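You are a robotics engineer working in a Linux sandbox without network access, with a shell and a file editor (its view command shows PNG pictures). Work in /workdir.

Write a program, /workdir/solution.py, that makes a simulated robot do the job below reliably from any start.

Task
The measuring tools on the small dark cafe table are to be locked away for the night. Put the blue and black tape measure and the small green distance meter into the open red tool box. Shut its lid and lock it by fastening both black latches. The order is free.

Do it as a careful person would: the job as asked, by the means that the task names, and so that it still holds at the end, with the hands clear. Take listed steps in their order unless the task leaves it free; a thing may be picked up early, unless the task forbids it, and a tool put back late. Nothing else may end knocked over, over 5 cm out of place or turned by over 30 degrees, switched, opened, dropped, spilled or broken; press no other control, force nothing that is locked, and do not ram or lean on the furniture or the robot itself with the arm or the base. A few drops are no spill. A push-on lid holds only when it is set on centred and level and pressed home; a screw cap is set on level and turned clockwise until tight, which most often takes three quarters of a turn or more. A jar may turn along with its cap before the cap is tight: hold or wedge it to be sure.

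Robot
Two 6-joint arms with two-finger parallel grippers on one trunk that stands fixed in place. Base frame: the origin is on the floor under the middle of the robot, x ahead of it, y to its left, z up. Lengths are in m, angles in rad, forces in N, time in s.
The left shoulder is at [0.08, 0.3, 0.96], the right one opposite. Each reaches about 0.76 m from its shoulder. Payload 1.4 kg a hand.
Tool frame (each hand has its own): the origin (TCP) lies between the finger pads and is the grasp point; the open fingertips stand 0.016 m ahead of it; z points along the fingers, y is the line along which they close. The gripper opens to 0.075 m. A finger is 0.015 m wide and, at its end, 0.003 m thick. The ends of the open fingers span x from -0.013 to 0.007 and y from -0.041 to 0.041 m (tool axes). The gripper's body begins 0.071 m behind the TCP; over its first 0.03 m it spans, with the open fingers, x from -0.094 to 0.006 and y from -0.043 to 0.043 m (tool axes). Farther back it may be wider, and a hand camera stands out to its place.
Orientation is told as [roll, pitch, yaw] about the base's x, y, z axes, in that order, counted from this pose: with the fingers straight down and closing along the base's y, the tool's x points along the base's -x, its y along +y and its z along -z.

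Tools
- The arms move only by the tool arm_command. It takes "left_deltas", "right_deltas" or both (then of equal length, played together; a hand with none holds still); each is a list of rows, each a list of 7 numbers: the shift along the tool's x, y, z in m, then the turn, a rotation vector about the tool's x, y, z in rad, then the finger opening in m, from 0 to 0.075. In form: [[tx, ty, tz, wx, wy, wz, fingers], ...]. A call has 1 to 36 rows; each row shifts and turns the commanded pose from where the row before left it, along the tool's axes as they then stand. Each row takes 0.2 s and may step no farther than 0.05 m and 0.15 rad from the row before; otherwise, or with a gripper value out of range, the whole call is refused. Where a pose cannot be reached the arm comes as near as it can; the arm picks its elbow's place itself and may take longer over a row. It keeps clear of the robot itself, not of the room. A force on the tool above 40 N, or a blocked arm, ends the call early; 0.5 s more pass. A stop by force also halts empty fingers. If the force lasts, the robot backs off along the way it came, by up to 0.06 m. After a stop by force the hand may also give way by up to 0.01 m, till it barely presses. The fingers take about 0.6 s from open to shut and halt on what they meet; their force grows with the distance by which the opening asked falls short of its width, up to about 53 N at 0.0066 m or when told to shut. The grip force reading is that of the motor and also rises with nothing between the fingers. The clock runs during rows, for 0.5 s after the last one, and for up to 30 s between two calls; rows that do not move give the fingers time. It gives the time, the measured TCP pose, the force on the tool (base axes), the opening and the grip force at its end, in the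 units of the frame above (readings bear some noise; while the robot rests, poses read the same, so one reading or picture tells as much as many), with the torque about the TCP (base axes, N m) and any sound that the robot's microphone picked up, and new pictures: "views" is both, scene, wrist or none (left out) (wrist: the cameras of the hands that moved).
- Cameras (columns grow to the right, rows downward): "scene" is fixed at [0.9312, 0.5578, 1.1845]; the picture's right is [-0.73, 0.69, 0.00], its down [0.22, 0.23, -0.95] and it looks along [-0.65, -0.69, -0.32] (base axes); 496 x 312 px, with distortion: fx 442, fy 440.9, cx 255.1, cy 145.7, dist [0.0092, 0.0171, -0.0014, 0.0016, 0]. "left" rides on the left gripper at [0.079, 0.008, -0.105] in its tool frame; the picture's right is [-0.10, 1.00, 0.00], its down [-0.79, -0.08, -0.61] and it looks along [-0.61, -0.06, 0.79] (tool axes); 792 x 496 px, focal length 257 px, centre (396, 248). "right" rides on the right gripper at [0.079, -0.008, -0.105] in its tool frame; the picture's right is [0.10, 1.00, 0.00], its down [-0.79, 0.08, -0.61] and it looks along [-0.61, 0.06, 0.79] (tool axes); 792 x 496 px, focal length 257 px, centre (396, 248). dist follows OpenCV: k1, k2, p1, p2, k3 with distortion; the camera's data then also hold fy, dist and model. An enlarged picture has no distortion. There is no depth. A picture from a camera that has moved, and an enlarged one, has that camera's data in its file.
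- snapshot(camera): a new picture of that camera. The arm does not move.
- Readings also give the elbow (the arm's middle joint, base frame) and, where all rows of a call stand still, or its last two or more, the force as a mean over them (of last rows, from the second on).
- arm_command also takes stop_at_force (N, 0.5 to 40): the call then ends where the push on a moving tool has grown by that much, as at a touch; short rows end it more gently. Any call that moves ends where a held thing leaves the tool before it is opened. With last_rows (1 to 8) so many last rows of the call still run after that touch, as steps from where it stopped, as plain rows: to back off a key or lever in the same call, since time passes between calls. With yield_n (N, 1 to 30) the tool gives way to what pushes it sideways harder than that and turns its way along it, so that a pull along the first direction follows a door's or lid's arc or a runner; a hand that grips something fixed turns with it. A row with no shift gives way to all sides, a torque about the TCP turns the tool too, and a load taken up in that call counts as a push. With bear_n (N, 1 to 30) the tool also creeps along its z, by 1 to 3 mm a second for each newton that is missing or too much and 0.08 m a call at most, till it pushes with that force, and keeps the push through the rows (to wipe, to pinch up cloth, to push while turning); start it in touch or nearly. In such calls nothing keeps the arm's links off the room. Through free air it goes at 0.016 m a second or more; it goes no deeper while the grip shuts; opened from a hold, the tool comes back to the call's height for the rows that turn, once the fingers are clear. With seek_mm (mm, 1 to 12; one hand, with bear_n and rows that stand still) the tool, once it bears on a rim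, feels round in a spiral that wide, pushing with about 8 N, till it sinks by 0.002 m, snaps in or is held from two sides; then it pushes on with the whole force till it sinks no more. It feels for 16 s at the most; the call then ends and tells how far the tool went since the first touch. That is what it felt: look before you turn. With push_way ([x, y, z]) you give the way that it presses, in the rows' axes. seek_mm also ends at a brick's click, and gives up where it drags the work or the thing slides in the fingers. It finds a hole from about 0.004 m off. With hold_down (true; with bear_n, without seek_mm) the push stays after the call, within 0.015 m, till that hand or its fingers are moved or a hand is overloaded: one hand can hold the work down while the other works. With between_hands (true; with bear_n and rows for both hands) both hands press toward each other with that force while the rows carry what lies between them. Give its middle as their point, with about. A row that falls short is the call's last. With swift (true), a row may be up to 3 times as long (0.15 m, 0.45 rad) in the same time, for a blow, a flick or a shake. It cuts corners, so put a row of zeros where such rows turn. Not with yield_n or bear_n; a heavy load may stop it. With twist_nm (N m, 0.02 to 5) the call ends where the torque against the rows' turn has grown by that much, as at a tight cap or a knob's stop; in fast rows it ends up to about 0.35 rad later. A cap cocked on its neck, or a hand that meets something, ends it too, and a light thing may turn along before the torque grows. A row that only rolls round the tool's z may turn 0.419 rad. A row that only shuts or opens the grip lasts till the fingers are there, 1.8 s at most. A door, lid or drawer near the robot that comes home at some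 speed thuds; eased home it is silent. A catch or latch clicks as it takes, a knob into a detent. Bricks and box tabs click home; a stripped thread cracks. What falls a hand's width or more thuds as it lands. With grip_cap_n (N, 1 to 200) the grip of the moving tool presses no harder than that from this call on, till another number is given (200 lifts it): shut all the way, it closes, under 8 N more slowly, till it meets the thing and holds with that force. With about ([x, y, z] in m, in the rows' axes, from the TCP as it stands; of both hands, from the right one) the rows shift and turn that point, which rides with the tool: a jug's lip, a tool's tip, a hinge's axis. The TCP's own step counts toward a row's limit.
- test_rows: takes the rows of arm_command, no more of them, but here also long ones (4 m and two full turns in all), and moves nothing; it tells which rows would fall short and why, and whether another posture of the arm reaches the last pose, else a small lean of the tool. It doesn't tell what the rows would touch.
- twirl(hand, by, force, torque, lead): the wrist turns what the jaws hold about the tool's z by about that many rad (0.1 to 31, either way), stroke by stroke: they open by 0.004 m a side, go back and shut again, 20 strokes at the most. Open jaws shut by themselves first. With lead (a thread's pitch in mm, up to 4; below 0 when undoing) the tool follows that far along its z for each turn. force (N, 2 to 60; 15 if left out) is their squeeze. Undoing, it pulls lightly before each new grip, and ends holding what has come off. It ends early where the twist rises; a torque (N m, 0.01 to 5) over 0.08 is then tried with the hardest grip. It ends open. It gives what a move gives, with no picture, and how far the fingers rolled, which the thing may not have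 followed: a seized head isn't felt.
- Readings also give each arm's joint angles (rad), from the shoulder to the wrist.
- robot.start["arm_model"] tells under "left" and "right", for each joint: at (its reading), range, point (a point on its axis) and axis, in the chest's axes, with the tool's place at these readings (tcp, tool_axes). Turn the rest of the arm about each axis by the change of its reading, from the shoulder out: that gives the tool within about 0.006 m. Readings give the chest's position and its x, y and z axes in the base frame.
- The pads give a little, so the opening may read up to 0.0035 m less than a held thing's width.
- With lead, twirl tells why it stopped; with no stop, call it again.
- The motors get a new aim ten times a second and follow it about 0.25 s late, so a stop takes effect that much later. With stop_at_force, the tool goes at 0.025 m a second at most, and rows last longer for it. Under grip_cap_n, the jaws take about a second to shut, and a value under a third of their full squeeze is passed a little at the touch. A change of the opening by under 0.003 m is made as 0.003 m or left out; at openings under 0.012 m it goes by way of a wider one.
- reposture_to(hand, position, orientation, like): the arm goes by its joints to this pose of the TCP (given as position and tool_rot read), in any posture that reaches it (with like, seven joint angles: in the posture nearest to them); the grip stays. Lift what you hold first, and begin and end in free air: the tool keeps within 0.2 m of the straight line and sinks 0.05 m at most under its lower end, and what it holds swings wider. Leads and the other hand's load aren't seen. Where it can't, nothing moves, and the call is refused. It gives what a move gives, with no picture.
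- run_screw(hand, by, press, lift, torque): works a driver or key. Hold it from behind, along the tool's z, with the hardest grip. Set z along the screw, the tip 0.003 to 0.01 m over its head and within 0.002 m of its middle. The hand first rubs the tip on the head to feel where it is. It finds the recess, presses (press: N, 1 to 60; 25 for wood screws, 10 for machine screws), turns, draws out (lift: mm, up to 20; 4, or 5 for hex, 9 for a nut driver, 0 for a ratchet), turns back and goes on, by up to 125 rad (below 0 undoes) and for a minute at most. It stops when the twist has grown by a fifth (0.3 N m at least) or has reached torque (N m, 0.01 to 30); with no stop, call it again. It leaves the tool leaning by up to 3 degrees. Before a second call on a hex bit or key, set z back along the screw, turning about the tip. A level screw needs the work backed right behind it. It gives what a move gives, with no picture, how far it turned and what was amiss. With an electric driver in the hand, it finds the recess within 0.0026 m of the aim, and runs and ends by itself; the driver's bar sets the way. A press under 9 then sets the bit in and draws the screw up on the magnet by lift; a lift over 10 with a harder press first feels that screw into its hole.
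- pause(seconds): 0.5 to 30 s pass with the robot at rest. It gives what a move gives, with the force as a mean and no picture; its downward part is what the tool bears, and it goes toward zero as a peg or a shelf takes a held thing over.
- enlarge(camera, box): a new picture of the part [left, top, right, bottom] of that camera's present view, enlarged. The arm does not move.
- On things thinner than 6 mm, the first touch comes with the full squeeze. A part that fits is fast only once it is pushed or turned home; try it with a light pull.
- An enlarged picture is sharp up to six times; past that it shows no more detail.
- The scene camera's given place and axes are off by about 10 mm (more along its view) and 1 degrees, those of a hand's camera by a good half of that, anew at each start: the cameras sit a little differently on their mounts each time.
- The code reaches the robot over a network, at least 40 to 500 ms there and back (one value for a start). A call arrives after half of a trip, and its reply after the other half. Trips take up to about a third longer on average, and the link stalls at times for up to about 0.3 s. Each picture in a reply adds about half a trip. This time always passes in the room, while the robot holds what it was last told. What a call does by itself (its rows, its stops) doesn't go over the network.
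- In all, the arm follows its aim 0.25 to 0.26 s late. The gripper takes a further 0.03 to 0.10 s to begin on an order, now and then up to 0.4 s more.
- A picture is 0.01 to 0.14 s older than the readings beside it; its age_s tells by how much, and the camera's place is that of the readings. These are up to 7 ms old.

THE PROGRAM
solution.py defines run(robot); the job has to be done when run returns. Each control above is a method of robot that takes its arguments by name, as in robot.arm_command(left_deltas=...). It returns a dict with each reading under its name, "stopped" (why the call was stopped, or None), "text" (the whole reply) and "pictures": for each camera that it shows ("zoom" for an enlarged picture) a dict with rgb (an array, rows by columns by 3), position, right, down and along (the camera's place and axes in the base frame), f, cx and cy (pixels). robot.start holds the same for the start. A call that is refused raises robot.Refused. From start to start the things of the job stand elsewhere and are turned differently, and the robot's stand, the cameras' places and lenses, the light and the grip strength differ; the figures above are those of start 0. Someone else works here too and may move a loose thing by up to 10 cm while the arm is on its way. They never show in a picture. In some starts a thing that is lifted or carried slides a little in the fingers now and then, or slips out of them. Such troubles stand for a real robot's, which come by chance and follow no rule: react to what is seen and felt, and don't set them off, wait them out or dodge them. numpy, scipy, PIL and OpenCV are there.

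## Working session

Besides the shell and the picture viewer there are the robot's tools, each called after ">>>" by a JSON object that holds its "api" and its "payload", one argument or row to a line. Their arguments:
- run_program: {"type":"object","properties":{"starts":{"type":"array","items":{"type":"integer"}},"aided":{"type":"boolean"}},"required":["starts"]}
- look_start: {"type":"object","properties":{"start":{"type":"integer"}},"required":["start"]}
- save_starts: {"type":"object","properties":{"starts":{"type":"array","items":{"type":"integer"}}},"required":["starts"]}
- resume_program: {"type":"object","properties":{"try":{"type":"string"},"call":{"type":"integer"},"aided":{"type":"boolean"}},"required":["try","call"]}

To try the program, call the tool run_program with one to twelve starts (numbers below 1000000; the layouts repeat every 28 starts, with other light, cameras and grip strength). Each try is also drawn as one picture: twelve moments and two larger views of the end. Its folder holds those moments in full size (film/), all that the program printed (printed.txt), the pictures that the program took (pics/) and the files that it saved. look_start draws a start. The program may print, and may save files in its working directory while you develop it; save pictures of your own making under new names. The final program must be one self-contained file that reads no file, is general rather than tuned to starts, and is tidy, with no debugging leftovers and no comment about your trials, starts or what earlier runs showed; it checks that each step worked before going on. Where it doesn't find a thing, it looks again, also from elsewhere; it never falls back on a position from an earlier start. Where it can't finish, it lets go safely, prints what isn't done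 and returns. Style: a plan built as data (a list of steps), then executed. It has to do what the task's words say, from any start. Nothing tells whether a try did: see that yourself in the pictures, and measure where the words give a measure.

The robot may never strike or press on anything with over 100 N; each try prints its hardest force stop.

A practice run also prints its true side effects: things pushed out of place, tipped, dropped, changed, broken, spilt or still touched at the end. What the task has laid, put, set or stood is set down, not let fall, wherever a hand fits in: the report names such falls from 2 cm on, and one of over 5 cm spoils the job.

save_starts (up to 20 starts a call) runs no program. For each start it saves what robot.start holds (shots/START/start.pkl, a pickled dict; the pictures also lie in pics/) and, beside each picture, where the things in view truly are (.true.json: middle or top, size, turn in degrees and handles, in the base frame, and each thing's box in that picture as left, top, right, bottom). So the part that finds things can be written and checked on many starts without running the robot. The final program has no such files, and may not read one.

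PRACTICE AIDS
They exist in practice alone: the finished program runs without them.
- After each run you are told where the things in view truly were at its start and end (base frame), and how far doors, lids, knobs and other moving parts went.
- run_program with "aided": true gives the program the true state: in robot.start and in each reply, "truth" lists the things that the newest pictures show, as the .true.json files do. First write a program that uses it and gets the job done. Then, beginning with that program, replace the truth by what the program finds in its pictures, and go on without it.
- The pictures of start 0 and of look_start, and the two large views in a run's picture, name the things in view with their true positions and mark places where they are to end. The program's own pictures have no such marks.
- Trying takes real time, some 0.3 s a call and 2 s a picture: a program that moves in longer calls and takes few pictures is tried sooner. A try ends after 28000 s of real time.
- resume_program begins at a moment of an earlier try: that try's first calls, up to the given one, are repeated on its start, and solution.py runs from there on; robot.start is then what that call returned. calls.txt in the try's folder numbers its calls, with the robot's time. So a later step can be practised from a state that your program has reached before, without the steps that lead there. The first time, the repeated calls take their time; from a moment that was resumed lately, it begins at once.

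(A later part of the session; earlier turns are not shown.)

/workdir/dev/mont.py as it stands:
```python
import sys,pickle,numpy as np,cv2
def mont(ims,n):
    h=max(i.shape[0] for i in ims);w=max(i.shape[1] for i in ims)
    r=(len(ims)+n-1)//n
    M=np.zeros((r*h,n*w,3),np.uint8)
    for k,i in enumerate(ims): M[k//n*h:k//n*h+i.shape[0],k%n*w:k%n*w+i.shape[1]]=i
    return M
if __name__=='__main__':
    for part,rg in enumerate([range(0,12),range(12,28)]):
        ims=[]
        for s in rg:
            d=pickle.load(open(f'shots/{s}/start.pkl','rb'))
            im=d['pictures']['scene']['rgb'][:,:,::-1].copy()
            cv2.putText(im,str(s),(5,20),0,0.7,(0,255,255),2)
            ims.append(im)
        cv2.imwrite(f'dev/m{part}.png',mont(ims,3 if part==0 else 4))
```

View /workdir/dev/m.png

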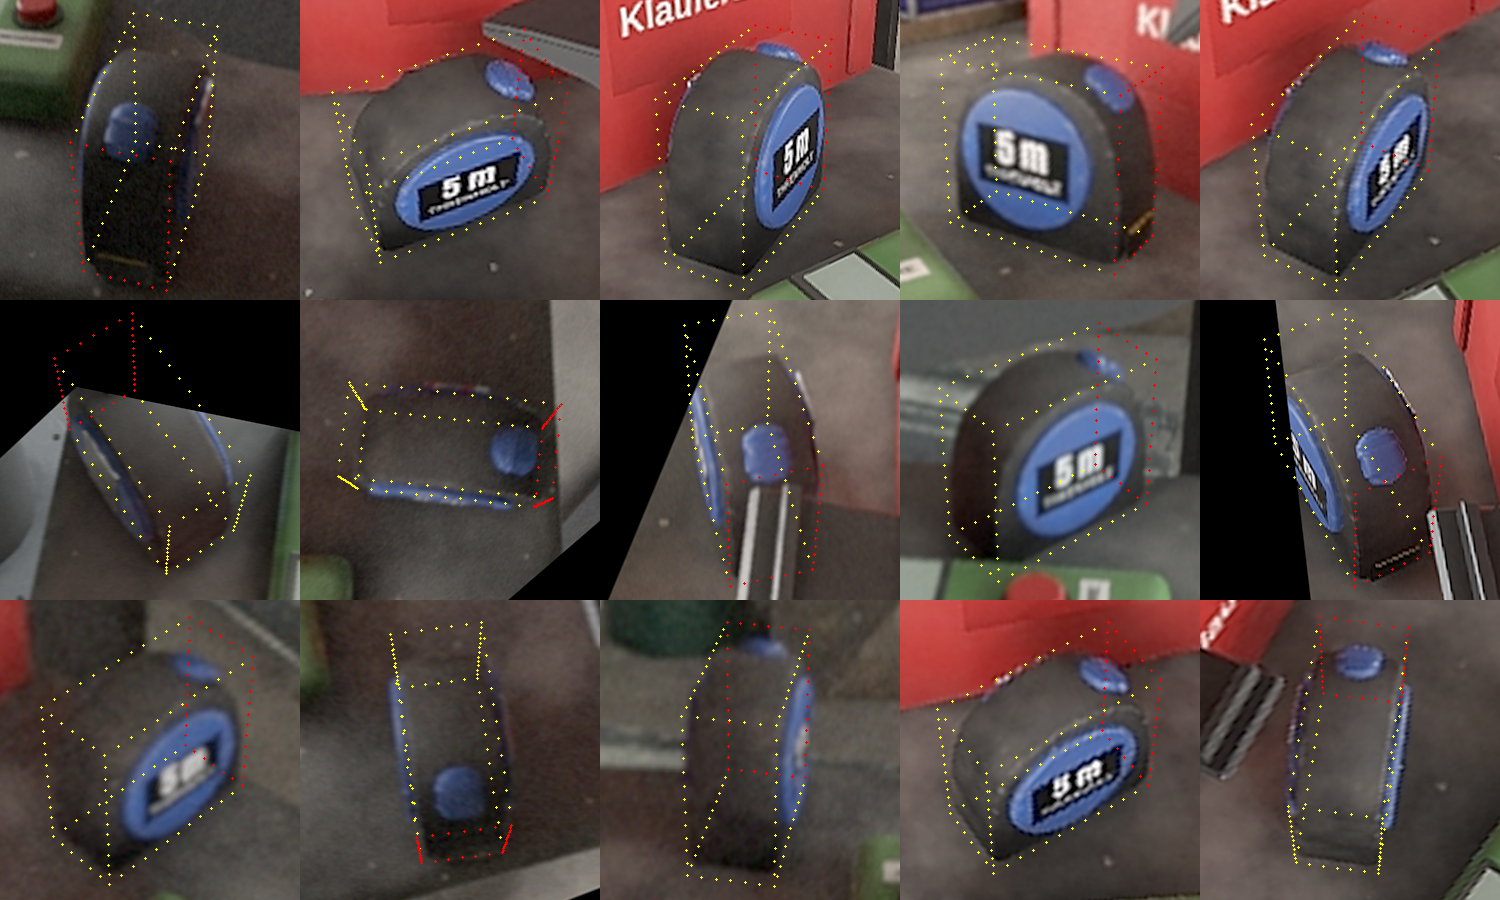

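```bash
cd /workdir; ls; ls dev src runs; cat src/a_geom.py
```

```text
dev
pics
runs
shots
solution.py
src
start0
dev:
__pycache__
collect.py
finger.pkl
fit0.py
fit1.py
fit2.py
fit3.py
fit4.py
kin.py
m.png
m0.png
m1.png
mm.py
mont.py
summ.py
t1.py
t10.py
t11.py
t2.py
t3.py
t4.py
t5.py
t6.py
t7.py
t8.py
t9.py
views.pkl
views2.pkl
views3.pkl
xl.py

runs:
003_start0
004_start0
005_start0
005_start2
005_start7

src:
__pycache__
a_geom.py
b_solid.py
"""Lock the tape measure and the distance meter into the red tool box."""
import math

import cv2
import numpy as np
from scipy import ndimage
from scipy.optimize import least_squares
from scipy.spatial import ConvexHull
from scipy.spatial.transform import Rotation

# ---------------------------------------------------------------- geometry

X, Y, Z = np.eye(3)
FINGERS_DOWN = np.diag([-1.0, 1.0, -1.0])


def turn(vector):
    """Rotation matrices of one or many rotation vectors."""
    return Rotation.from_rotvec(vector).as_matrix()


def turn_of(matrix):
    """Rotation vectors of one or many rotation matrices."""
    return Rotation.from_matrix(matrix).as_rotvec()


def about(axis, angle):
    """Rotation matrices about a unit axis by one or many angles."""
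    k = np.array([[0, -axis[2], axis[1]], [axis[2], 0, -axis[0]], [-axis[1], axis[0], 0]])
    angle = np.asarray(angle, float)[..., None, None]
    return np.eye(3) + np.sin(angle) * k + (1 - np.cos(angle)) * (k @ k)


def pose(position=(0, 0, 0), rotation=np.eye(3)):
    """Homogeneous 4 x 4 poses; both arguments may be stacks."""
    position, rotation = np.asarray(position, float), np.asarray(rotation, float)
    out = np.zeros(np.broadcast_shapes(position.shape[:-1], rotation.shape[:-2]) + (4, 4))
    out[..., :3, :3], out[..., :3, 3], out[..., 3, 3] = rotation, position, 1
    return out


def inverse(t):
    back = np.swapaxes(t[..., :3, :3], -1, -2)
    return pose(-(back @ t[..., :3, 3:])[..., 0], back)


def carry(t, points):
    """Points (n x 3) of a frame, seen from outside; t may be a stack."""
    return np.asarray(points, float) @ np.swapaxes(t[..., :3, :3], -1, -2) + t[..., None, :3, 3]


def spot(t, point):
    return t[..., :3, :3] @ np.asarray(point, float) + t[..., :3, 3]


def shifted(t, offset):
    return pose(t[..., :3, 3] + offset, t[..., :3, :3])


def nudge(six):
    """The small pose of a shift (three numbers) and a turn (three more)."""
    return pose(six[:3], turn(six[3:6]))


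def gap_between(a, b):
    """Distance and angle between two poses."""
    return (np.linalg.norm(b[:3, 3] - a[:3, 3]),
            np.linalg.norm(turn_of(a[:3, :3].T @ b[:3, :3])))


def blend(a, b, shares):
    """Poses on the straight way from a to b."""
    shares = np.asarray(shares, float)[:, None]
    swing = turn_of(a[:3, :3].T @ b[:3, :3])
    return pose(a[:3, 3] + shares * (b[:3, 3] - a[:3, 3]), a[:3, :3] @ turn(shares * swing))


def wrapped(angle):
    return (angle + np.pi) % (2 * np.pi) - np.pi


def unit(vector):
    vector = np.asarray(vector, float)
    return vector / np.linalg.norm(vector, axis=-1, keepdims=True)


def along_lines(corners, spacing, closed=False):
    """Points along a chain of straight lines."""
    corners = np.asarray(corners, float)
    if closed:
        corners = np.vstack([corners, corners[:1]])
    out = [] if closed else [corners[:1]]
    for a, b in zip(corners[:-1], corners[1:]):
        out.append(np.linspace(a, b, int(np.linalg.norm(b - a) / spacing) + 2)[1:])
    return np.vstack(out)


def block(frame, low, high):
    """A solid block between two corners in a frame, as (pose, half sizes)."""
    low, high = np.asarray(low, float), np.asarray(high, float)
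    return frame @ pose((low + high) / 2), np.abs(high - low) / 2


def block_points(low, high, spacing):
    """Points along the twelve edges of a block."""
    (x0, y0, z0), (x1, y1, z1) = low, high
    ring = [(x0, y0), (x1, y0), (x1, y1), (x0, y1)]
    rings = [along_lines([(x, y, z) for x, y in ring], spacing, True) for z in (z0, z1)]
    posts = [along_lines([(x, y, z0), (x, y, z1)], spacing)[1:-1] for x, y in ring]
    return np.vstack(rings + posts)


def distance_to(blocks, points, with_way=False):
    """Signed distance from points to the nearest block, and the way out."""
    flat = points.reshape(-1, 3).astype(np.float32)
    best = np.full(len(flat), 1.0, np.float32)
    which = np.zeros(len(flat), int)
    for k, (frame, half) in enumerate(blocks):
        axes = frame[:3, :3].T.astype(np.float32)
        over = np.abs(axes @ flat.T - (axes @ frame[:3, 3]).astype(np.float32)[:, None])
        over -= half.astype(np.float32)[:, None]
        inside = np.minimum(np.maximum(np.maximum(over[0], over[1]), over[2]), 0)
        np.maximum(over, 0, out=over)
        here = np.sqrt(over[0] ** 2 + over[1] ** 2 + over[2] ** 2) + inside
        if with_way:
            which[here < best] = k
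        np.minimum(best, here, out=best)
    best = best.reshape(points.shape[:-1]).astype(float)
    if not with_way:
        return best
    frames = np.array([frame for frame, _ in blocks])[which]
    local = np.einsum('nji,nj->ni', frames[:, :3, :3], flat - frames[:, :3, 3])
    over = np.abs(local) - np.array([half for _, half in blocks])[which]
    deepest = over.max(1, keepdims=True)
    way = np.where(deepest > 0, np.maximum(over, 0), over == deepest) * np.where(local < 0, -1, 1)
    return best, np.einsum('nij,nj->ni', frames[:, :3, :3], unit(way)).reshape(points.shape)


# ---------------------------------------------------------------- the arm and the hand

WIDE = 0.075
FINGERTIP = 0.016


class Chain:
    """Kinematics of one arm, with all joints at zero as the reference posture."""

    def __init__(self, model, chest):
        self.used = [i for i, axis in enumerate(model['axis']) if np.linalg.norm(axis) > 0.5]
        self.limits = np.array(model['range'])[self.used]
        self.axes = unit(np.array(model['axis'])[self.used])
        self.points = np.array(model['point'])[self.used] + chest
        tool_axes = Rotation.from_matrix(np.array(model['tool_axes']).T).as_matrix()
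        self.tool = pose(np.array(model['tcp']) + chest, tool_axes)
        links = self.links(-np.array(model['at'])[self.used])
        self.axes = np.round(np.einsum('kij,kj->ki', links[:, :3, :3], self.axes))
        self.points = np.array([spot(link, p) for link, p in zip(links, self.points)])
        self.tool = links[5] @ self.tool
        self.wrist = self.points[5] + self.axes[5] * ((self.points[4] - self.points[5]) @ self.axes[5])

    def links(self, q):
        """How each link has moved from the reference posture: (..., 6, 4, 4)."""
        out, total = [], np.eye(4)
        for i, (axis, point) in enumerate(zip(self.axes, self.points)):
            rotation = about(axis, q[..., i])
            total = total @ pose(point - rotation @ point, rotation)
            out.append(total)
        return np.stack(out, -3)

    def forward(self, q):
        return self.links(np.asarray(q, float))[..., 5, :, :] @ self.tool

    def joint_lines(self, links):
        """A point on each joint's axis, and the axis."""
        rotations = links[..., :3, :3]
        return (np.einsum('...kij,kj->...ki', rotations, self.points) + links[..., :3, 3],
                np.einsum('...kij,kj->...ki', rotations, self.axes))

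    def solve(self, t):
        """Elbow-up joint angles for tool poses; the elbow's goes below zero out of reach."""
        moved = t @ inverse(self.tool)
        wrist = spot(moved, self.wrist) - self.points[0]
        heading = np.arctan2(wrist[..., 1], wrist[..., 0])
        rotation = about(Z, -heading) @ moved[..., :3, :3]
        pointing = rotation @ self.tool[:3, 2]
        pitch = np.arctan2(pointing[..., 0], pointing[..., 2]) % (2 * np.pi)
        pitch = np.where(pitch > 1.6 * np.pi, pitch - 2 * np.pi, pitch)
        swing = np.arccos(np.clip(pointing[..., 1] * self.tool[1, 2], -1, 1))
        shoulder = self.points[1] - self.points[0]
        upper, fore = self.points[2] - self.points[1], self.points[3] - self.points[2]
        neck = self.wrist[2] - self.points[3][2]
        out = np.hypot(wrist[..., 0], wrist[..., 1]) - shoulder[0] - neck * np.sin(pitch)
        up = wrist[..., 2] - shoulder[2] - neck * np.cos(pitch)
        a, b = math.hypot(upper[0], upper[2]), math.hypot(fore[0], fore[2])
        cosine = (out ** 2 + up ** 2 - a * a - b * b) / (2 * a * b)
        bend = np.arccos(np.clip(cosine, -1, 1))
        lean = np.arctan2(out, up) - np.arctan2(b * np.sin(bend), a + b * np.cos(bend))
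        elbow = bend - math.atan2(fore[0], fore[2])
        rest = about(self.axes[4], -swing) @ about(Y, -pitch) @ rotation
        roll = np.arctan2((rest @ X) @ np.cross(self.axes[5], X), rest[..., 0, 0])
        return np.stack([heading * self.axes[0][2], lean, np.where(cosine > 1, 1 - cosine, elbow),
                         wrapped(pitch - lean - elbow), swing, roll], -1)

    def room(self):
        """Joint limits, with the elbow kept from straightening."""
        limits = self.limits.copy()
        limits[2, 0] = 0.5
        return limits

    def slack(self, q):
        """How far the tightest joint is from its limit."""
        limits = self.room()
        return np.minimum(q - limits[:, 0], limits[:, 1] - q).min(-1)


def finger_corners(opening, side):
    """The inner and the outer outline of one finger in the tool frame."""
    outline = np.array([(0.007, 0.016, 0.003), (-0.008, 0.016, 0.003), (-0.05, -0.02, 0.014),
                        (-0.094, -0.042, 0.022), (-0.094, -0.062, 0.023), (0.007, -0.062, 0.024),
                        (0.007, -0.045, 0.024)])
    x, z, thick = outline.T
    return (np.c_[x, np.full(len(x), side * opening / 2), z],
            np.c_[x, side * (opening / 2 + thick), z])


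class Body:
    """The hand, the arm and what the hand holds, as small balls that ride on the links."""

    def __init__(self, chain, opening, load=None, fingers=True):
        parts = []
        for side in (-1, 1) if fingers else ():
            inner, outer = finger_corners(opening, side)
            parts += [(along_lines(inner[:4], 0.012), 0.0), (along_lines(outer, 0.011, True), 0.0),
                      (along_lines([inner[0], inner[6]], 0.012), 0.0)]
        parts.append((block_points((-0.088, -0.037, -0.078), (0.0, 0.037, -0.068), 0.012), 0.006))
        parts.append((along_lines([(-0.044, 0, -0.1), (-0.044, 0, -0.19)], 0.012), 0.031))
        parts.append((along_lines([(-0.01, 0, -0.107), (0.075, 0, -0.107)], 0.008), 0.008))
        side = np.sign(chain.points[0][1])
        parts.append(([(0.089, side * y, -0.11) for y in (0.0, 0.012)], 0.019))
        if load is not None:
            parts.append((load, 0.0))
        balls = [(5, carry(chain.tool, points), radius) for points, radius in parts]
        motor = chain.wrist - np.outer([0.05, 0.065, 0.078], X)
        balls.append((3, motor, 0.036))
        balls.append((3, along_lines([chain.points[3], motor[0]], 0.025), 0.036))
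        balls.append((2, along_lines([chain.points[2], chain.points[3]], 0.025), 0.04))
        self.chain = chain
        self.link = np.concatenate([np.full(len(p), k) for k, p, _ in balls])
        self.centres = np.vstack([p for _, p, _ in balls])
        self.radii = np.concatenate([np.full(len(p), r) for _, p, r in balls])

    def placed(self, links):
        out = np.empty(links.shape[:-3] + self.centres.shape)
        for k in np.unique(self.link):
            out[..., self.link == k, :] = carry(links[..., k, :, :], self.centres[self.link == k])
        return out

    def clearance(self, q, blocks):
        """The least distance from the blocks in each posture."""
        q = np.atleast_2d(q)
        parts = [distance_to(blocks, self.placed(self.chain.links(q[i:i + 100]))) - self.radii
                 for i in range(0, len(q), 100)]
        return np.vstack(parts).min(1)
```

```bash
cd /workdir; cat src/b_solid.py; cat dev/collect.py; cat dev/fit0.py; cat dev/fit2.py
```

```text
# ---------------------------------------------------------------- shapes of the things

class Solid:
    """A convex body, for drawing its outline and for finding what it hides."""

    def __init__(self, points):
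        hull = ConvexHull(points)
        self.corners = hull.points[hull.vertices]
        self.planes = np.unique(hull.equations.round(7), axis=0)
        self.facets = hull.equations
        edges = [(np.delete(corners, k), (f, g)) for f, corners in enumerate(hull.simplices)
                 for k, g in enumerate(hull.neighbors[f]) if f < g]
        self.ends = hull.points[np.array([ends for ends, _ in edges])]
        self.sides = np.array([sides for _, sides in edges])

    def outline(self, eye, spacing):
        """Points on the outline as seen from the eye, with their outward directions."""
        facing = self.facets[:, :3] @ eye + self.facets[:, 3] > 0
        ends = self.ends[facing[self.sides[:, 0]] != facing[self.sides[:, 1]]]
        if not len(ends):
            return np.zeros((0, 3)), np.zeros((0, 3))
        run = ends[:, 1] - ends[:, 0]
        outward = unit(np.cross(run, ends[:, 0] - eye))
        outward *= np.sign(outward @ (eye - self.corners.mean(0)))[:, None]
        lengths = np.linalg.norm(run, axis=1)
        marks = np.arange(spacing / 2, lengths.sum(), spacing)
        k = np.searchsorted(np.cumsum(lengths), marks)
        share = (np.cumsum(lengths)[k] - marks) / lengths[k]
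        return ends[k, 0] + share[:, None] * run[k], outward[k]

    def entry(self, eye, rays):
        """At what multiple of each ray it enters the body; infinite where it misses."""
        speed = rays @ self.planes[:, :3].T
        speed = np.where(np.abs(speed) < 1e-12, 1e-12, speed)
        reach = -(self.planes[:, :3] @ eye + self.planes[:, 3]) / speed
        enters = np.where(speed < 0, reach, -np.inf).max(1)
        leaves = np.where(speed > 0, reach, np.inf).min(1)
        return np.where((leaves > enters) & (leaves > 0), enters, np.inf)


def rounded_block(low, high, radius):
    low, high = np.asarray(low, float), np.asarray(high, float)
    eighth = unit([(a, b, c) for a in range(4) for b in range(4) for c in range(4) if a + b + c == 3])
    signs = np.array([(a, b, c) for a in (-1, 1) for b in (-1, 1) for c in (-1, 1)])
    points = signs[:, None] * ((high - low) / 2 - radius + radius * eighth)
    return Solid(points.reshape(-1, 3) + (low + high) / 2)
import sys,pickle,time; sys.path.insert(0,'/workdir/src'); sys.path.insert(0,'/workdir/dev')
from a_geom import *
from xl import rpy2R
rng=np.random.default_rng(1)
def search(cost,mu,sd,rounds=14,count=60):
    best=(cost(mu[None])[0],mu)
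    for _ in range(rounds):
        x=mu+sd*rng.standard_normal((count,len(mu)));c=cost(x);o=np.argsort(c)[:count//6]
        if c[o[0]]<best[0]: best=(c[o[0]],x[o[0]])
        mu=x[o].mean(0);sd=0.6*sd+0.4*x[o].std(0)
    return best
def bez(ctrl,n):
    t=np.linspace(0,1,n)[:,None];k=np.arange(5)
    return (np.array([1,4,6,4,1])*t**k*(1-t)**(4-k))@ctrl
def transit(body,B,q0,q1):
    lim=body.chain.room()+[0.03,-0.03]
    def ctrl(x): return np.concatenate([np.broadcast_to(q0,(len(x),1,6)),np.clip(x.reshape(-1,3,6),*lim.T),np.broadcast_to(q1,(len(x),1,6))],1)
    def cost(x):
        Q=bez(ctrl(x),16);c=body.clearance(Q.reshape(-1,6),B).reshape(len(x),-1)
        return (np.maximum(0.04-c,0)**2).sum(1)*300+np.linalg.norm(np.diff(Q,axis=1)*[.4,.4,.3,.2,.15,.1],axis=2).sum(1)
    mu=np.linspace(q0,q1,5)[1:4].ravel()
    if body.clearance(bez(ctrl(mu[None]),30)[0],B).min()<0.035: mu=search(cost,mu,np.full(18,0.3))[1]
    Q=bez(ctrl(mu[None]),60)[0];return Q,body.clearance(Q,B).min()
def run(robot):
    S=robot.start;log=[S]
    T={t['name']:t for t in S['truth']}
    c=T['red tool box']['centre'];F=pose((c[0],c[1],0.735),about(Z,np.radians(135)))
    B=[block(F,(-.12,-.12,0),(.12,.12,.15)),block(F@pose((-0.12,0,0.151),about(Y,-np.radians(78))),(0,-.12,0),(.246,.12,.07)),block(F,(.12,-.09,.12),(.17,.09,.145)),
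       block(F,(-.2,-.6,-.05),(.4,.15,.07)),block(F,(-.3,-.6,0),(.1,-.24,.2)),block(F,(-.5,-.5,0),(-.2,.5,.6)),block(np.eye(4),(-.12,-.43,.77),(.15,.43,.845))]
    CH={h:Chain(S['arm_model'][h],S['chest position']) for h in('left','right')}
    last=S
    for h in CH:
        C=CH[h];body=Body(C,0.075);o='left' if h=='right' else 'right'
        qo=np.array(last[o+'_joint angles'])[C.used];pts=Body(CH[o],0.075).placed(CH[o].links(qo))
        BB=B+[block(np.eye(4),pts.min(0)-.02,pts.max(0)+.02)]
        cam=inverse(pose(S[h+'_position'],rpy2R(S[h+'_tool_rot'])))@pose(S['pictures'][h]['position'],np.c_[S['pictures'][h]['right'],S['pictures'][h]['down'],S['pictures'][h]['along']])
        q=rng.uniform([0,-0.3,0.6,-0.5,0.9,-1.9],[1.2,1.2,2.3,1.45,2.2,1.9],(30000,6));Tq=C.forward(q)
        P=carry(inverse(Tq@cam)@F,[(x,y,z) for x in(-.12,.12) for y in(-.12,.12) for z in(0,.15)])
        u=P[...,:2]/P[...,2:]*257+[396,248]
        vis=((P[...,2]>0.05)&(u[...,0]>0)&(u[...,0]<792)&(u[...,1]>0)&((u[...,1]<240)|((u[...,1]<400)&(np.abs(u[...,0]-396)>(u[...,1]-240)*1.2+70))|((u[...,1]<370)&(np.abs(u[...,0]-396)<60)))).sum(1)
        ok=(vis>=7)&(Tq[:,2,2]<-0.45)&(np.linalg.norm(Tq[:,:2,3]-F[:2,3],axis=1)<0.33)&(Tq[:,0,3]>0.28)
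        q=q[ok];q=q[body.clearance(q,BB)>0.04];print(h,len(q))
        pick=[0]
        for _ in range(11): pick.append(np.argmax(np.min(np.linalg.norm((q[:,None]-q[pick])*[1,1,1,1,1,.4],axis=2),1)))
        todo=list(q[pick]);cur=np.array(S[h+'_joint angles'])[C.used];home=cur.copy();cmd=C.forward(cur)
        while True:
            end=not todo
            nxt=home if end else todo.pop(int(np.argmin([np.linalg.norm(a-cur) for a in todo])))
            Q,cl=transit(body,BB,cur,nxt)
            if cl<0.02 and not end: print('skip',cl);continue
            if cl<0.01: break
            Ts=C.forward(Q);rows=[]
            for i,t in enumerate(Ts):
                if i+1<len(Ts):
                    d,a=gap_between(cmd,Ts[i+1])
                    if d<0.04 and a<0.14: continue
                st=inverse(cmd)@t;rows.append([*map(float,st[:3,3]),*map(float,turn_of(st[:3,:3])),0.075]);cmd=t
            for i in range(0,len(rows),34):
                fin=i+34>=len(rows)
                last=robot.arm_command(**{h+'_deltas':rows[i:i+34]+[[0]*6+[0.075]]*(2 if fin else 0)},views='wrist' if fin and not end else 'none')
                if last['stopped'] or 'reach' in last['text']: print(last['stopped'],[l for l in last['text'].split('\n') if 'reach' in l]);cmd=C.forward(np.array(last[h+'_joint angles'])[C.used])
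            last['q_cmd']=nxt;last['hand']=h;log.append(last);cur=nxt
            if end: break
    pickle.dump(log,open('log.pkl','wb'))
import sys,pickle,time,json; sys.path.insert(0,'/workdir/src'); sys.path.insert(0,'/workdir/dev')
from a_geom import *
from xl import rpy2R
from mont import mont
np.set_printoptions(precision=2,suppress=True,linewidth=190)
def campose(p): return pose(p['position'],Rotation.from_matrix(np.c_[p['right'],p['down'],p['along']]).as_matrix())
def pix(P): return P[...,:2]/np.maximum(P[...,2:],1e-3)*257+[396,248]
def outline(frame,half,r,spacing):
    eye=spot(inverse(frame),np.zeros(3));P=[];N=[]
    h=half-r
    for k in range(3):
        a,b=(k+1)%3,(k+2)%3
        for sa in(-1,1):
            for sb in(-1,1):
                e=np.zeros(3);e[a]=sa*h[a];e[b]=sb*h[b]
                d=eye-e;d[k]=0;L=np.linalg.norm(d)
                for sg in(-1,1):
                    n=d/L*(r/L)+sg*np.cross(np.eye(3)[k],d/L)*np.sqrt(max(0,1-(r/L)**2))
                    if n[a]*sa>0 and n[b]*sb>0:
                        t=np.linspace(-h[k]+.004,h[k]-.004,max(2,int(2*h[k]/spacing)))
                        P.append(e+r*n+np.outer(t,np.eye(3)[k]));N.append(np.tile(n,(len(t),1)))
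    if not P: return np.zeros((0,3)),np.zeros((0,3))
    return carry(frame,np.vstack(P)),np.vstack(N)@frame[:3,:3].T
def hits(frame,half,rays):
    inv=inverse(frame);o=inv[:3,3];d=rays@inv[:3,:3].T;d=np.where(np.abs(d)<1e-9,1e-9,d)
    t1=(-half-o)/d;t2=(half-o)/d
    lo=np.minimum(t1,t2).max(1);hi=np.maximum(t1,t2).min(1)
    return (hi>lo)&(hi>0)
def handmask(mount,op):
    m=np.zeros((496,792),np.uint8);inv=inverse(mount)
    parts=[np.vstack(finger_corners(op,s)) for s in(-1,1)]+[block_points((-.094,-.046,-.085),(.008,.046,-.056),1),block_points((-.094,-.062,-.07),(.008,.062,-.056),1)]
    for p in parts: cv2.fillConvexPoly(m,cv2.convexHull(pix(carry(inv,p)).astype(np.int32)),1)
    return cv2.dilate(m,np.ones((33,33),np.uint8))
DIM=dict(w=.12,h=.15,r=.003,lt=.05,lr=.008,lw=.12,l0=0,l1=.24,lz=0.0)
def parts(D=DIM):
    I=np.eye(4);L=pose((-0.12,0,0.151),about(Y,-np.radians(78)))
    return [(*block(I,(-D['w'],-D['w'],0),(D['w'],D['w'],D['h'])),D['r']),(*block(L,(D['l0'],-D['lw'],D['lz']),(D['l1'],D['lw'],D['lt'])),D['lr'])],[block(I,(.12,s*.072-.018,.118),(.173,s*.072+.018,.145)) for s in(-1,1)]
def samples(T,mask,D=DIM):
    red,oth=parts(D);out=[]
    for i,(f,h,r) in enumerate(red):
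        P,N=outline(T@f,h,r,0.008)
        ok=P[:,2]>0.03
        for j,(g,hh,*_) in enumerate(red+oth):
            if j!=i: ok&=~hits(T@g,hh,P+0.006*N)&~hits(T@g,hh,P-0.002*N)
        u=pix(P);n=unit(pix(P+1e-4*N)-u)
        # image normal from the tangent plane
        n=unit(N[:,:2])
        ok&=(u[:,0]>4)&(u[:,0]<787)&(u[:,1]>4)&(u[:,1]<491)
        ui=u.astype(int).clip(0,[791,495]);ok&=mask[ui[:,1],ui[:,0]]==0
        out.append((carry(inverse(T),P[ok]),n[ok],np.full(ok.sum(),i)))
    return [np.concatenate(a) for a in zip(*out)]
def channels(rgb):
    f=cv2.GaussianBlur(rgb.astype(np.float32),(0,0),0.7);r,g,b=f[...,0],f[...,1],f[...,2]
    c=r-np.maximum(g,b)-1.5*np.maximum(g-b,0)
    return np.clip((c/(r+25)-0.17)/0.15,0,1),r-(g+b)/2
def measure(red,chroma,u,n,rg):
    s=np.arange(-rg-5,rg+5.1,0.5);xy=(u[:,None]+n[:,None]*s[:,None]).astype(np.float32)
    a=cv2.remap(red,xy[...,0],xy[...,1],cv2.INTER_LINEAR,borderMode=cv2.BORDER_REPLICATE)
    c=cv2.remap(chroma,xy[...,0],xy[...,1],cv2.INTER_LINEAR,borderMode=cv2.BORDER_REPLICATE)
    k=np.r_[np.ones(8),0,-np.ones(8)]/8
    sc=ndimage.correlate1d(a,k,1,mode='nearest');sc[:,np.abs(s)>rg]=0
    i=np.argmax(sc-0.3*np.abs(s)/rg,1);rows=np.arange(len(u));ok=sc[rows,i]>0.6
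    j=(i[:,None]+np.arange(-7,6)).clip(1,len(s)-2);g=np.maximum(c[rows[:,None],j-1]-c[rows[:,None],j+1],0)
    g=np.maximum(g-0.4*g.max(1,keepdims=True),0)+1e-6
    return (g*s[j]).sum(1)/g.sum(1),ok
def fit(pic,T,mask,D=DIM,ranges=(40,30,20,12,8,4,3,3)):
    red,chroma=channels(pic['rgb']);T0=T
    for rg in ranges:
        P,n,part=samples(T,mask,D)
        if len(P)<20: return None
        u=pix(carry(T,P));d,ok=measure(red,chroma,u,n,rg)
        m=u+n*d[:,None];Pc=carry(T,P[ok])
        w=np.array([1/.015]*3+[1/.06]*3)*(rg/4 if rg>5 else 0.05)
        f=lambda x:np.r_[((pix(carry(nudge(x),Pc))-m[ok])*n[ok]).sum(1),x*w]
        r=least_squares(f,np.zeros(6),loss='cauchy',f_scale=max(0.5,rg/6),x_scale=0.01);T=nudge(r.x)@T
    res=r.fun[:-6]
    return T,dict(P=P[ok],n=n[ok],m=m[ok],part=part[ok],res=res,J=r.jac,tot=len(P))
def load(run):
    L=pickle.load(open(f'/workdir/runs/{run}/log.pkl','rb'));S=L[0]
    c={t['name']:t for t in S['truth']}['red tool box']['centre'];F=pose((c[0],c[1],0.735),about(Z,np.radians(135)))
    return L,S,F
if __name__=='__main__':
    out=[];ims=[]
    for run in sys.argv[1:]:
        L,S,F=load(run)
        for r in L[1:]:
            h=r['hand']
            if h not in r['pictures']: continue
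            pic=r['pictures'][h];C=Chain(S['arm_model'][h],S['chest position']);q=np.array(r[h+'_joint angles'])[C.used]
            cam=campose(pic);mount=inverse(C.forward(q))@cam;mask=handmask(mount,0.075)
            o=fit(pic,inverse(cam)@F,mask)
            if o is None: continue
            T,I=o;true=F@inverse(T)@inverse(mount);dq=C.solve(true)-q;e=inverse(C.forward(q))@true
            sd=np.sqrt(np.diag(np.linalg.inv(I['J'].T@I['J'])))
            print(run[4:],h[0],q,'dq',np.degrees(dq),'dp',(true-C.forward(q))[:3,3]*1000,'n %d/%d rms %.2f'%((np.abs(I['res'])<1.5).sum(),I['tot'],1.48*np.median(np.abs(I['res']))),'sd %.1f'%(np.degrees(sd[3:].max())))
            out.append(dict(run=run,h=h,q=q,T=T,F=F,mount=mount,I=I,qc=r['q_cmd']))
            im=pic['rgb'][:,:,::-1].copy();im[mask>0]=im[mask>0]//2+60
            for p in pix(carry(T,samples(T,mask)[0])): cv2.circle(im,tuple(p.round().astype(int)),1,(0,255,255),-1)
            ims.append(cv2.resize(im,None,fx=.5,fy=.5,interpolation=cv2.INTER_AREA))
    pickle.dump(out,open('/workdir/dev/views.pkl','wb'));cv2.imwrite('/workdir/dev/m.png',mont(ims[:24],4))
import fit0
from fit0 import *
exec(open('/workdir/src/b_solid.py').read())
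V=[v for v in pickle.load(open('/workdir/dev/views2.pkl','rb')) if len(v['I']['res'])>60]
pics={}
for run in {v['run'] for v in V}:
    L,S,F=load(run)
    for r in L[1:]:
        if r['hand'] in r['pictures']: pics[(run,tuple(np.array(r[r['hand']+'_joint angles'])[[0,1,3,4,5,6]]))]=r['pictures'][r['hand']]
for v in V: v['ch']=channels(pics[(v['run'],tuple(v['q']))]['rgb']);v['mask']=handmask(v['mount'],.075)
LAT=[(np.eye(4),Solid(block_points((.12,s*.072-.018,.118),(.173,s*.072+.018,.145),1))) for s in(-1,1)]
def model(D):
    w=D['w'];c=D['c']
    body=Solid([(sx*a,sy*b,z) for sx in(-1,1) for sy in(-1,1) for a,b in((w,w-c),(w-c,w)) for z in(D['z0'],D['z1'])])
    return [(np.eye(4),body),(pose((-0.12,0,0.151),about(Y,-np.radians(D['ang']))),rounded_block((D['l0'],-D['lw'],D['lz']),(D['l1'],D['lw'],D['lt']),D['lr']))]
def samp(T,mask,M):
    out=[];eye=inverse(T)[:3,3]
    for i,(f,s) in enumerate(M):
        P,N=s.outline(spot(inverse(f),eye),0.008);P=carry(f,P);N=N@f[:3,:3].T;Pc=carry(T,P);ok=Pc[:,2]>0.03
        for j,(g,o) in enumerate(M+LAT):
            if j!=i:
                e=spot(inverse(g),eye)
                for k in(.006,-.002): ok&=np.isinf(o.entry(e,carry(inverse(g),P+k*N)-e))
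        u=pix(Pc);n=unit((N@T[:3,:3].T)[:,:2]);ok&=(u[:,0]>4)&(u[:,0]<787)&(u[:,1]>4)&(u[:,1]<491)
        ui=u.astype(int).clip(0,[791,495]);ok&=mask[ui[:,1],ui[:,0]]==0
        out.append((P[ok],n[ok]))
    return [np.concatenate(a) for a in zip(*out)]
def total(D,keep=False):
    M=model(D);R=[]
    for v in V:
        T=v['T'];P,n=samp(T,v['mask'],M);Pc=carry(T,P);u=pix(Pc)-0.5;d,ok=measure(*v['ch'],u,n,4)
        Pc,n,d=Pc[ok],n[ok],d[ok]
        J=np.array([((pix(carry(nudge(1e-6*e),Pc))-pix(Pc))*n).sum(1)/1e-6 for e in np.eye(6)]).T;w=np.ones(len(d))
        for _ in range(6):
            H=(J.T*w)@J+1e-2*np.eye(6);x=np.linalg.solve(H,(J.T*w)@d);r=d-J@x;w=1/(1+(r/.5)**2)
        R.append(r)
        if keep: v['T']=nudge(x)@T;v['H']=H
    R=np.concatenate(R);return np.mean(np.log1p((R/.4)**2)),1.48*np.median(np.abs(R))
D=dict(w=.12,c=.004,z0=0,z1=.15,l0=0,l1=.24,lw=.12,lz=0,lt=.05,ang=78,lr=.009)
total(D,True);print(total(D,True))
for it in range(4):
    for k in ['c','z0','z1','l0','l1','lw','lz','lt','ang','lr']:
        st=0.15 if k=='ang' else 0.001
        c=[total({**D,k:D[k]+s*st})[0] for s in(-1,0,1)];cur=c[0]-2*c[1]+c[2]
        D[k]+=st*(np.clip((c[0]-c[2])/(2*cur),-1.5,1.5) if cur>0 else np.argmin(c)-1)
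    print(total(D,True),{k:round(float(e),4) for k,e in D.items()})
for v in V: del v['ch'],v['mask']
pickle.dump(V,open('/workdir/dev/views3.pkl','wb'))
```

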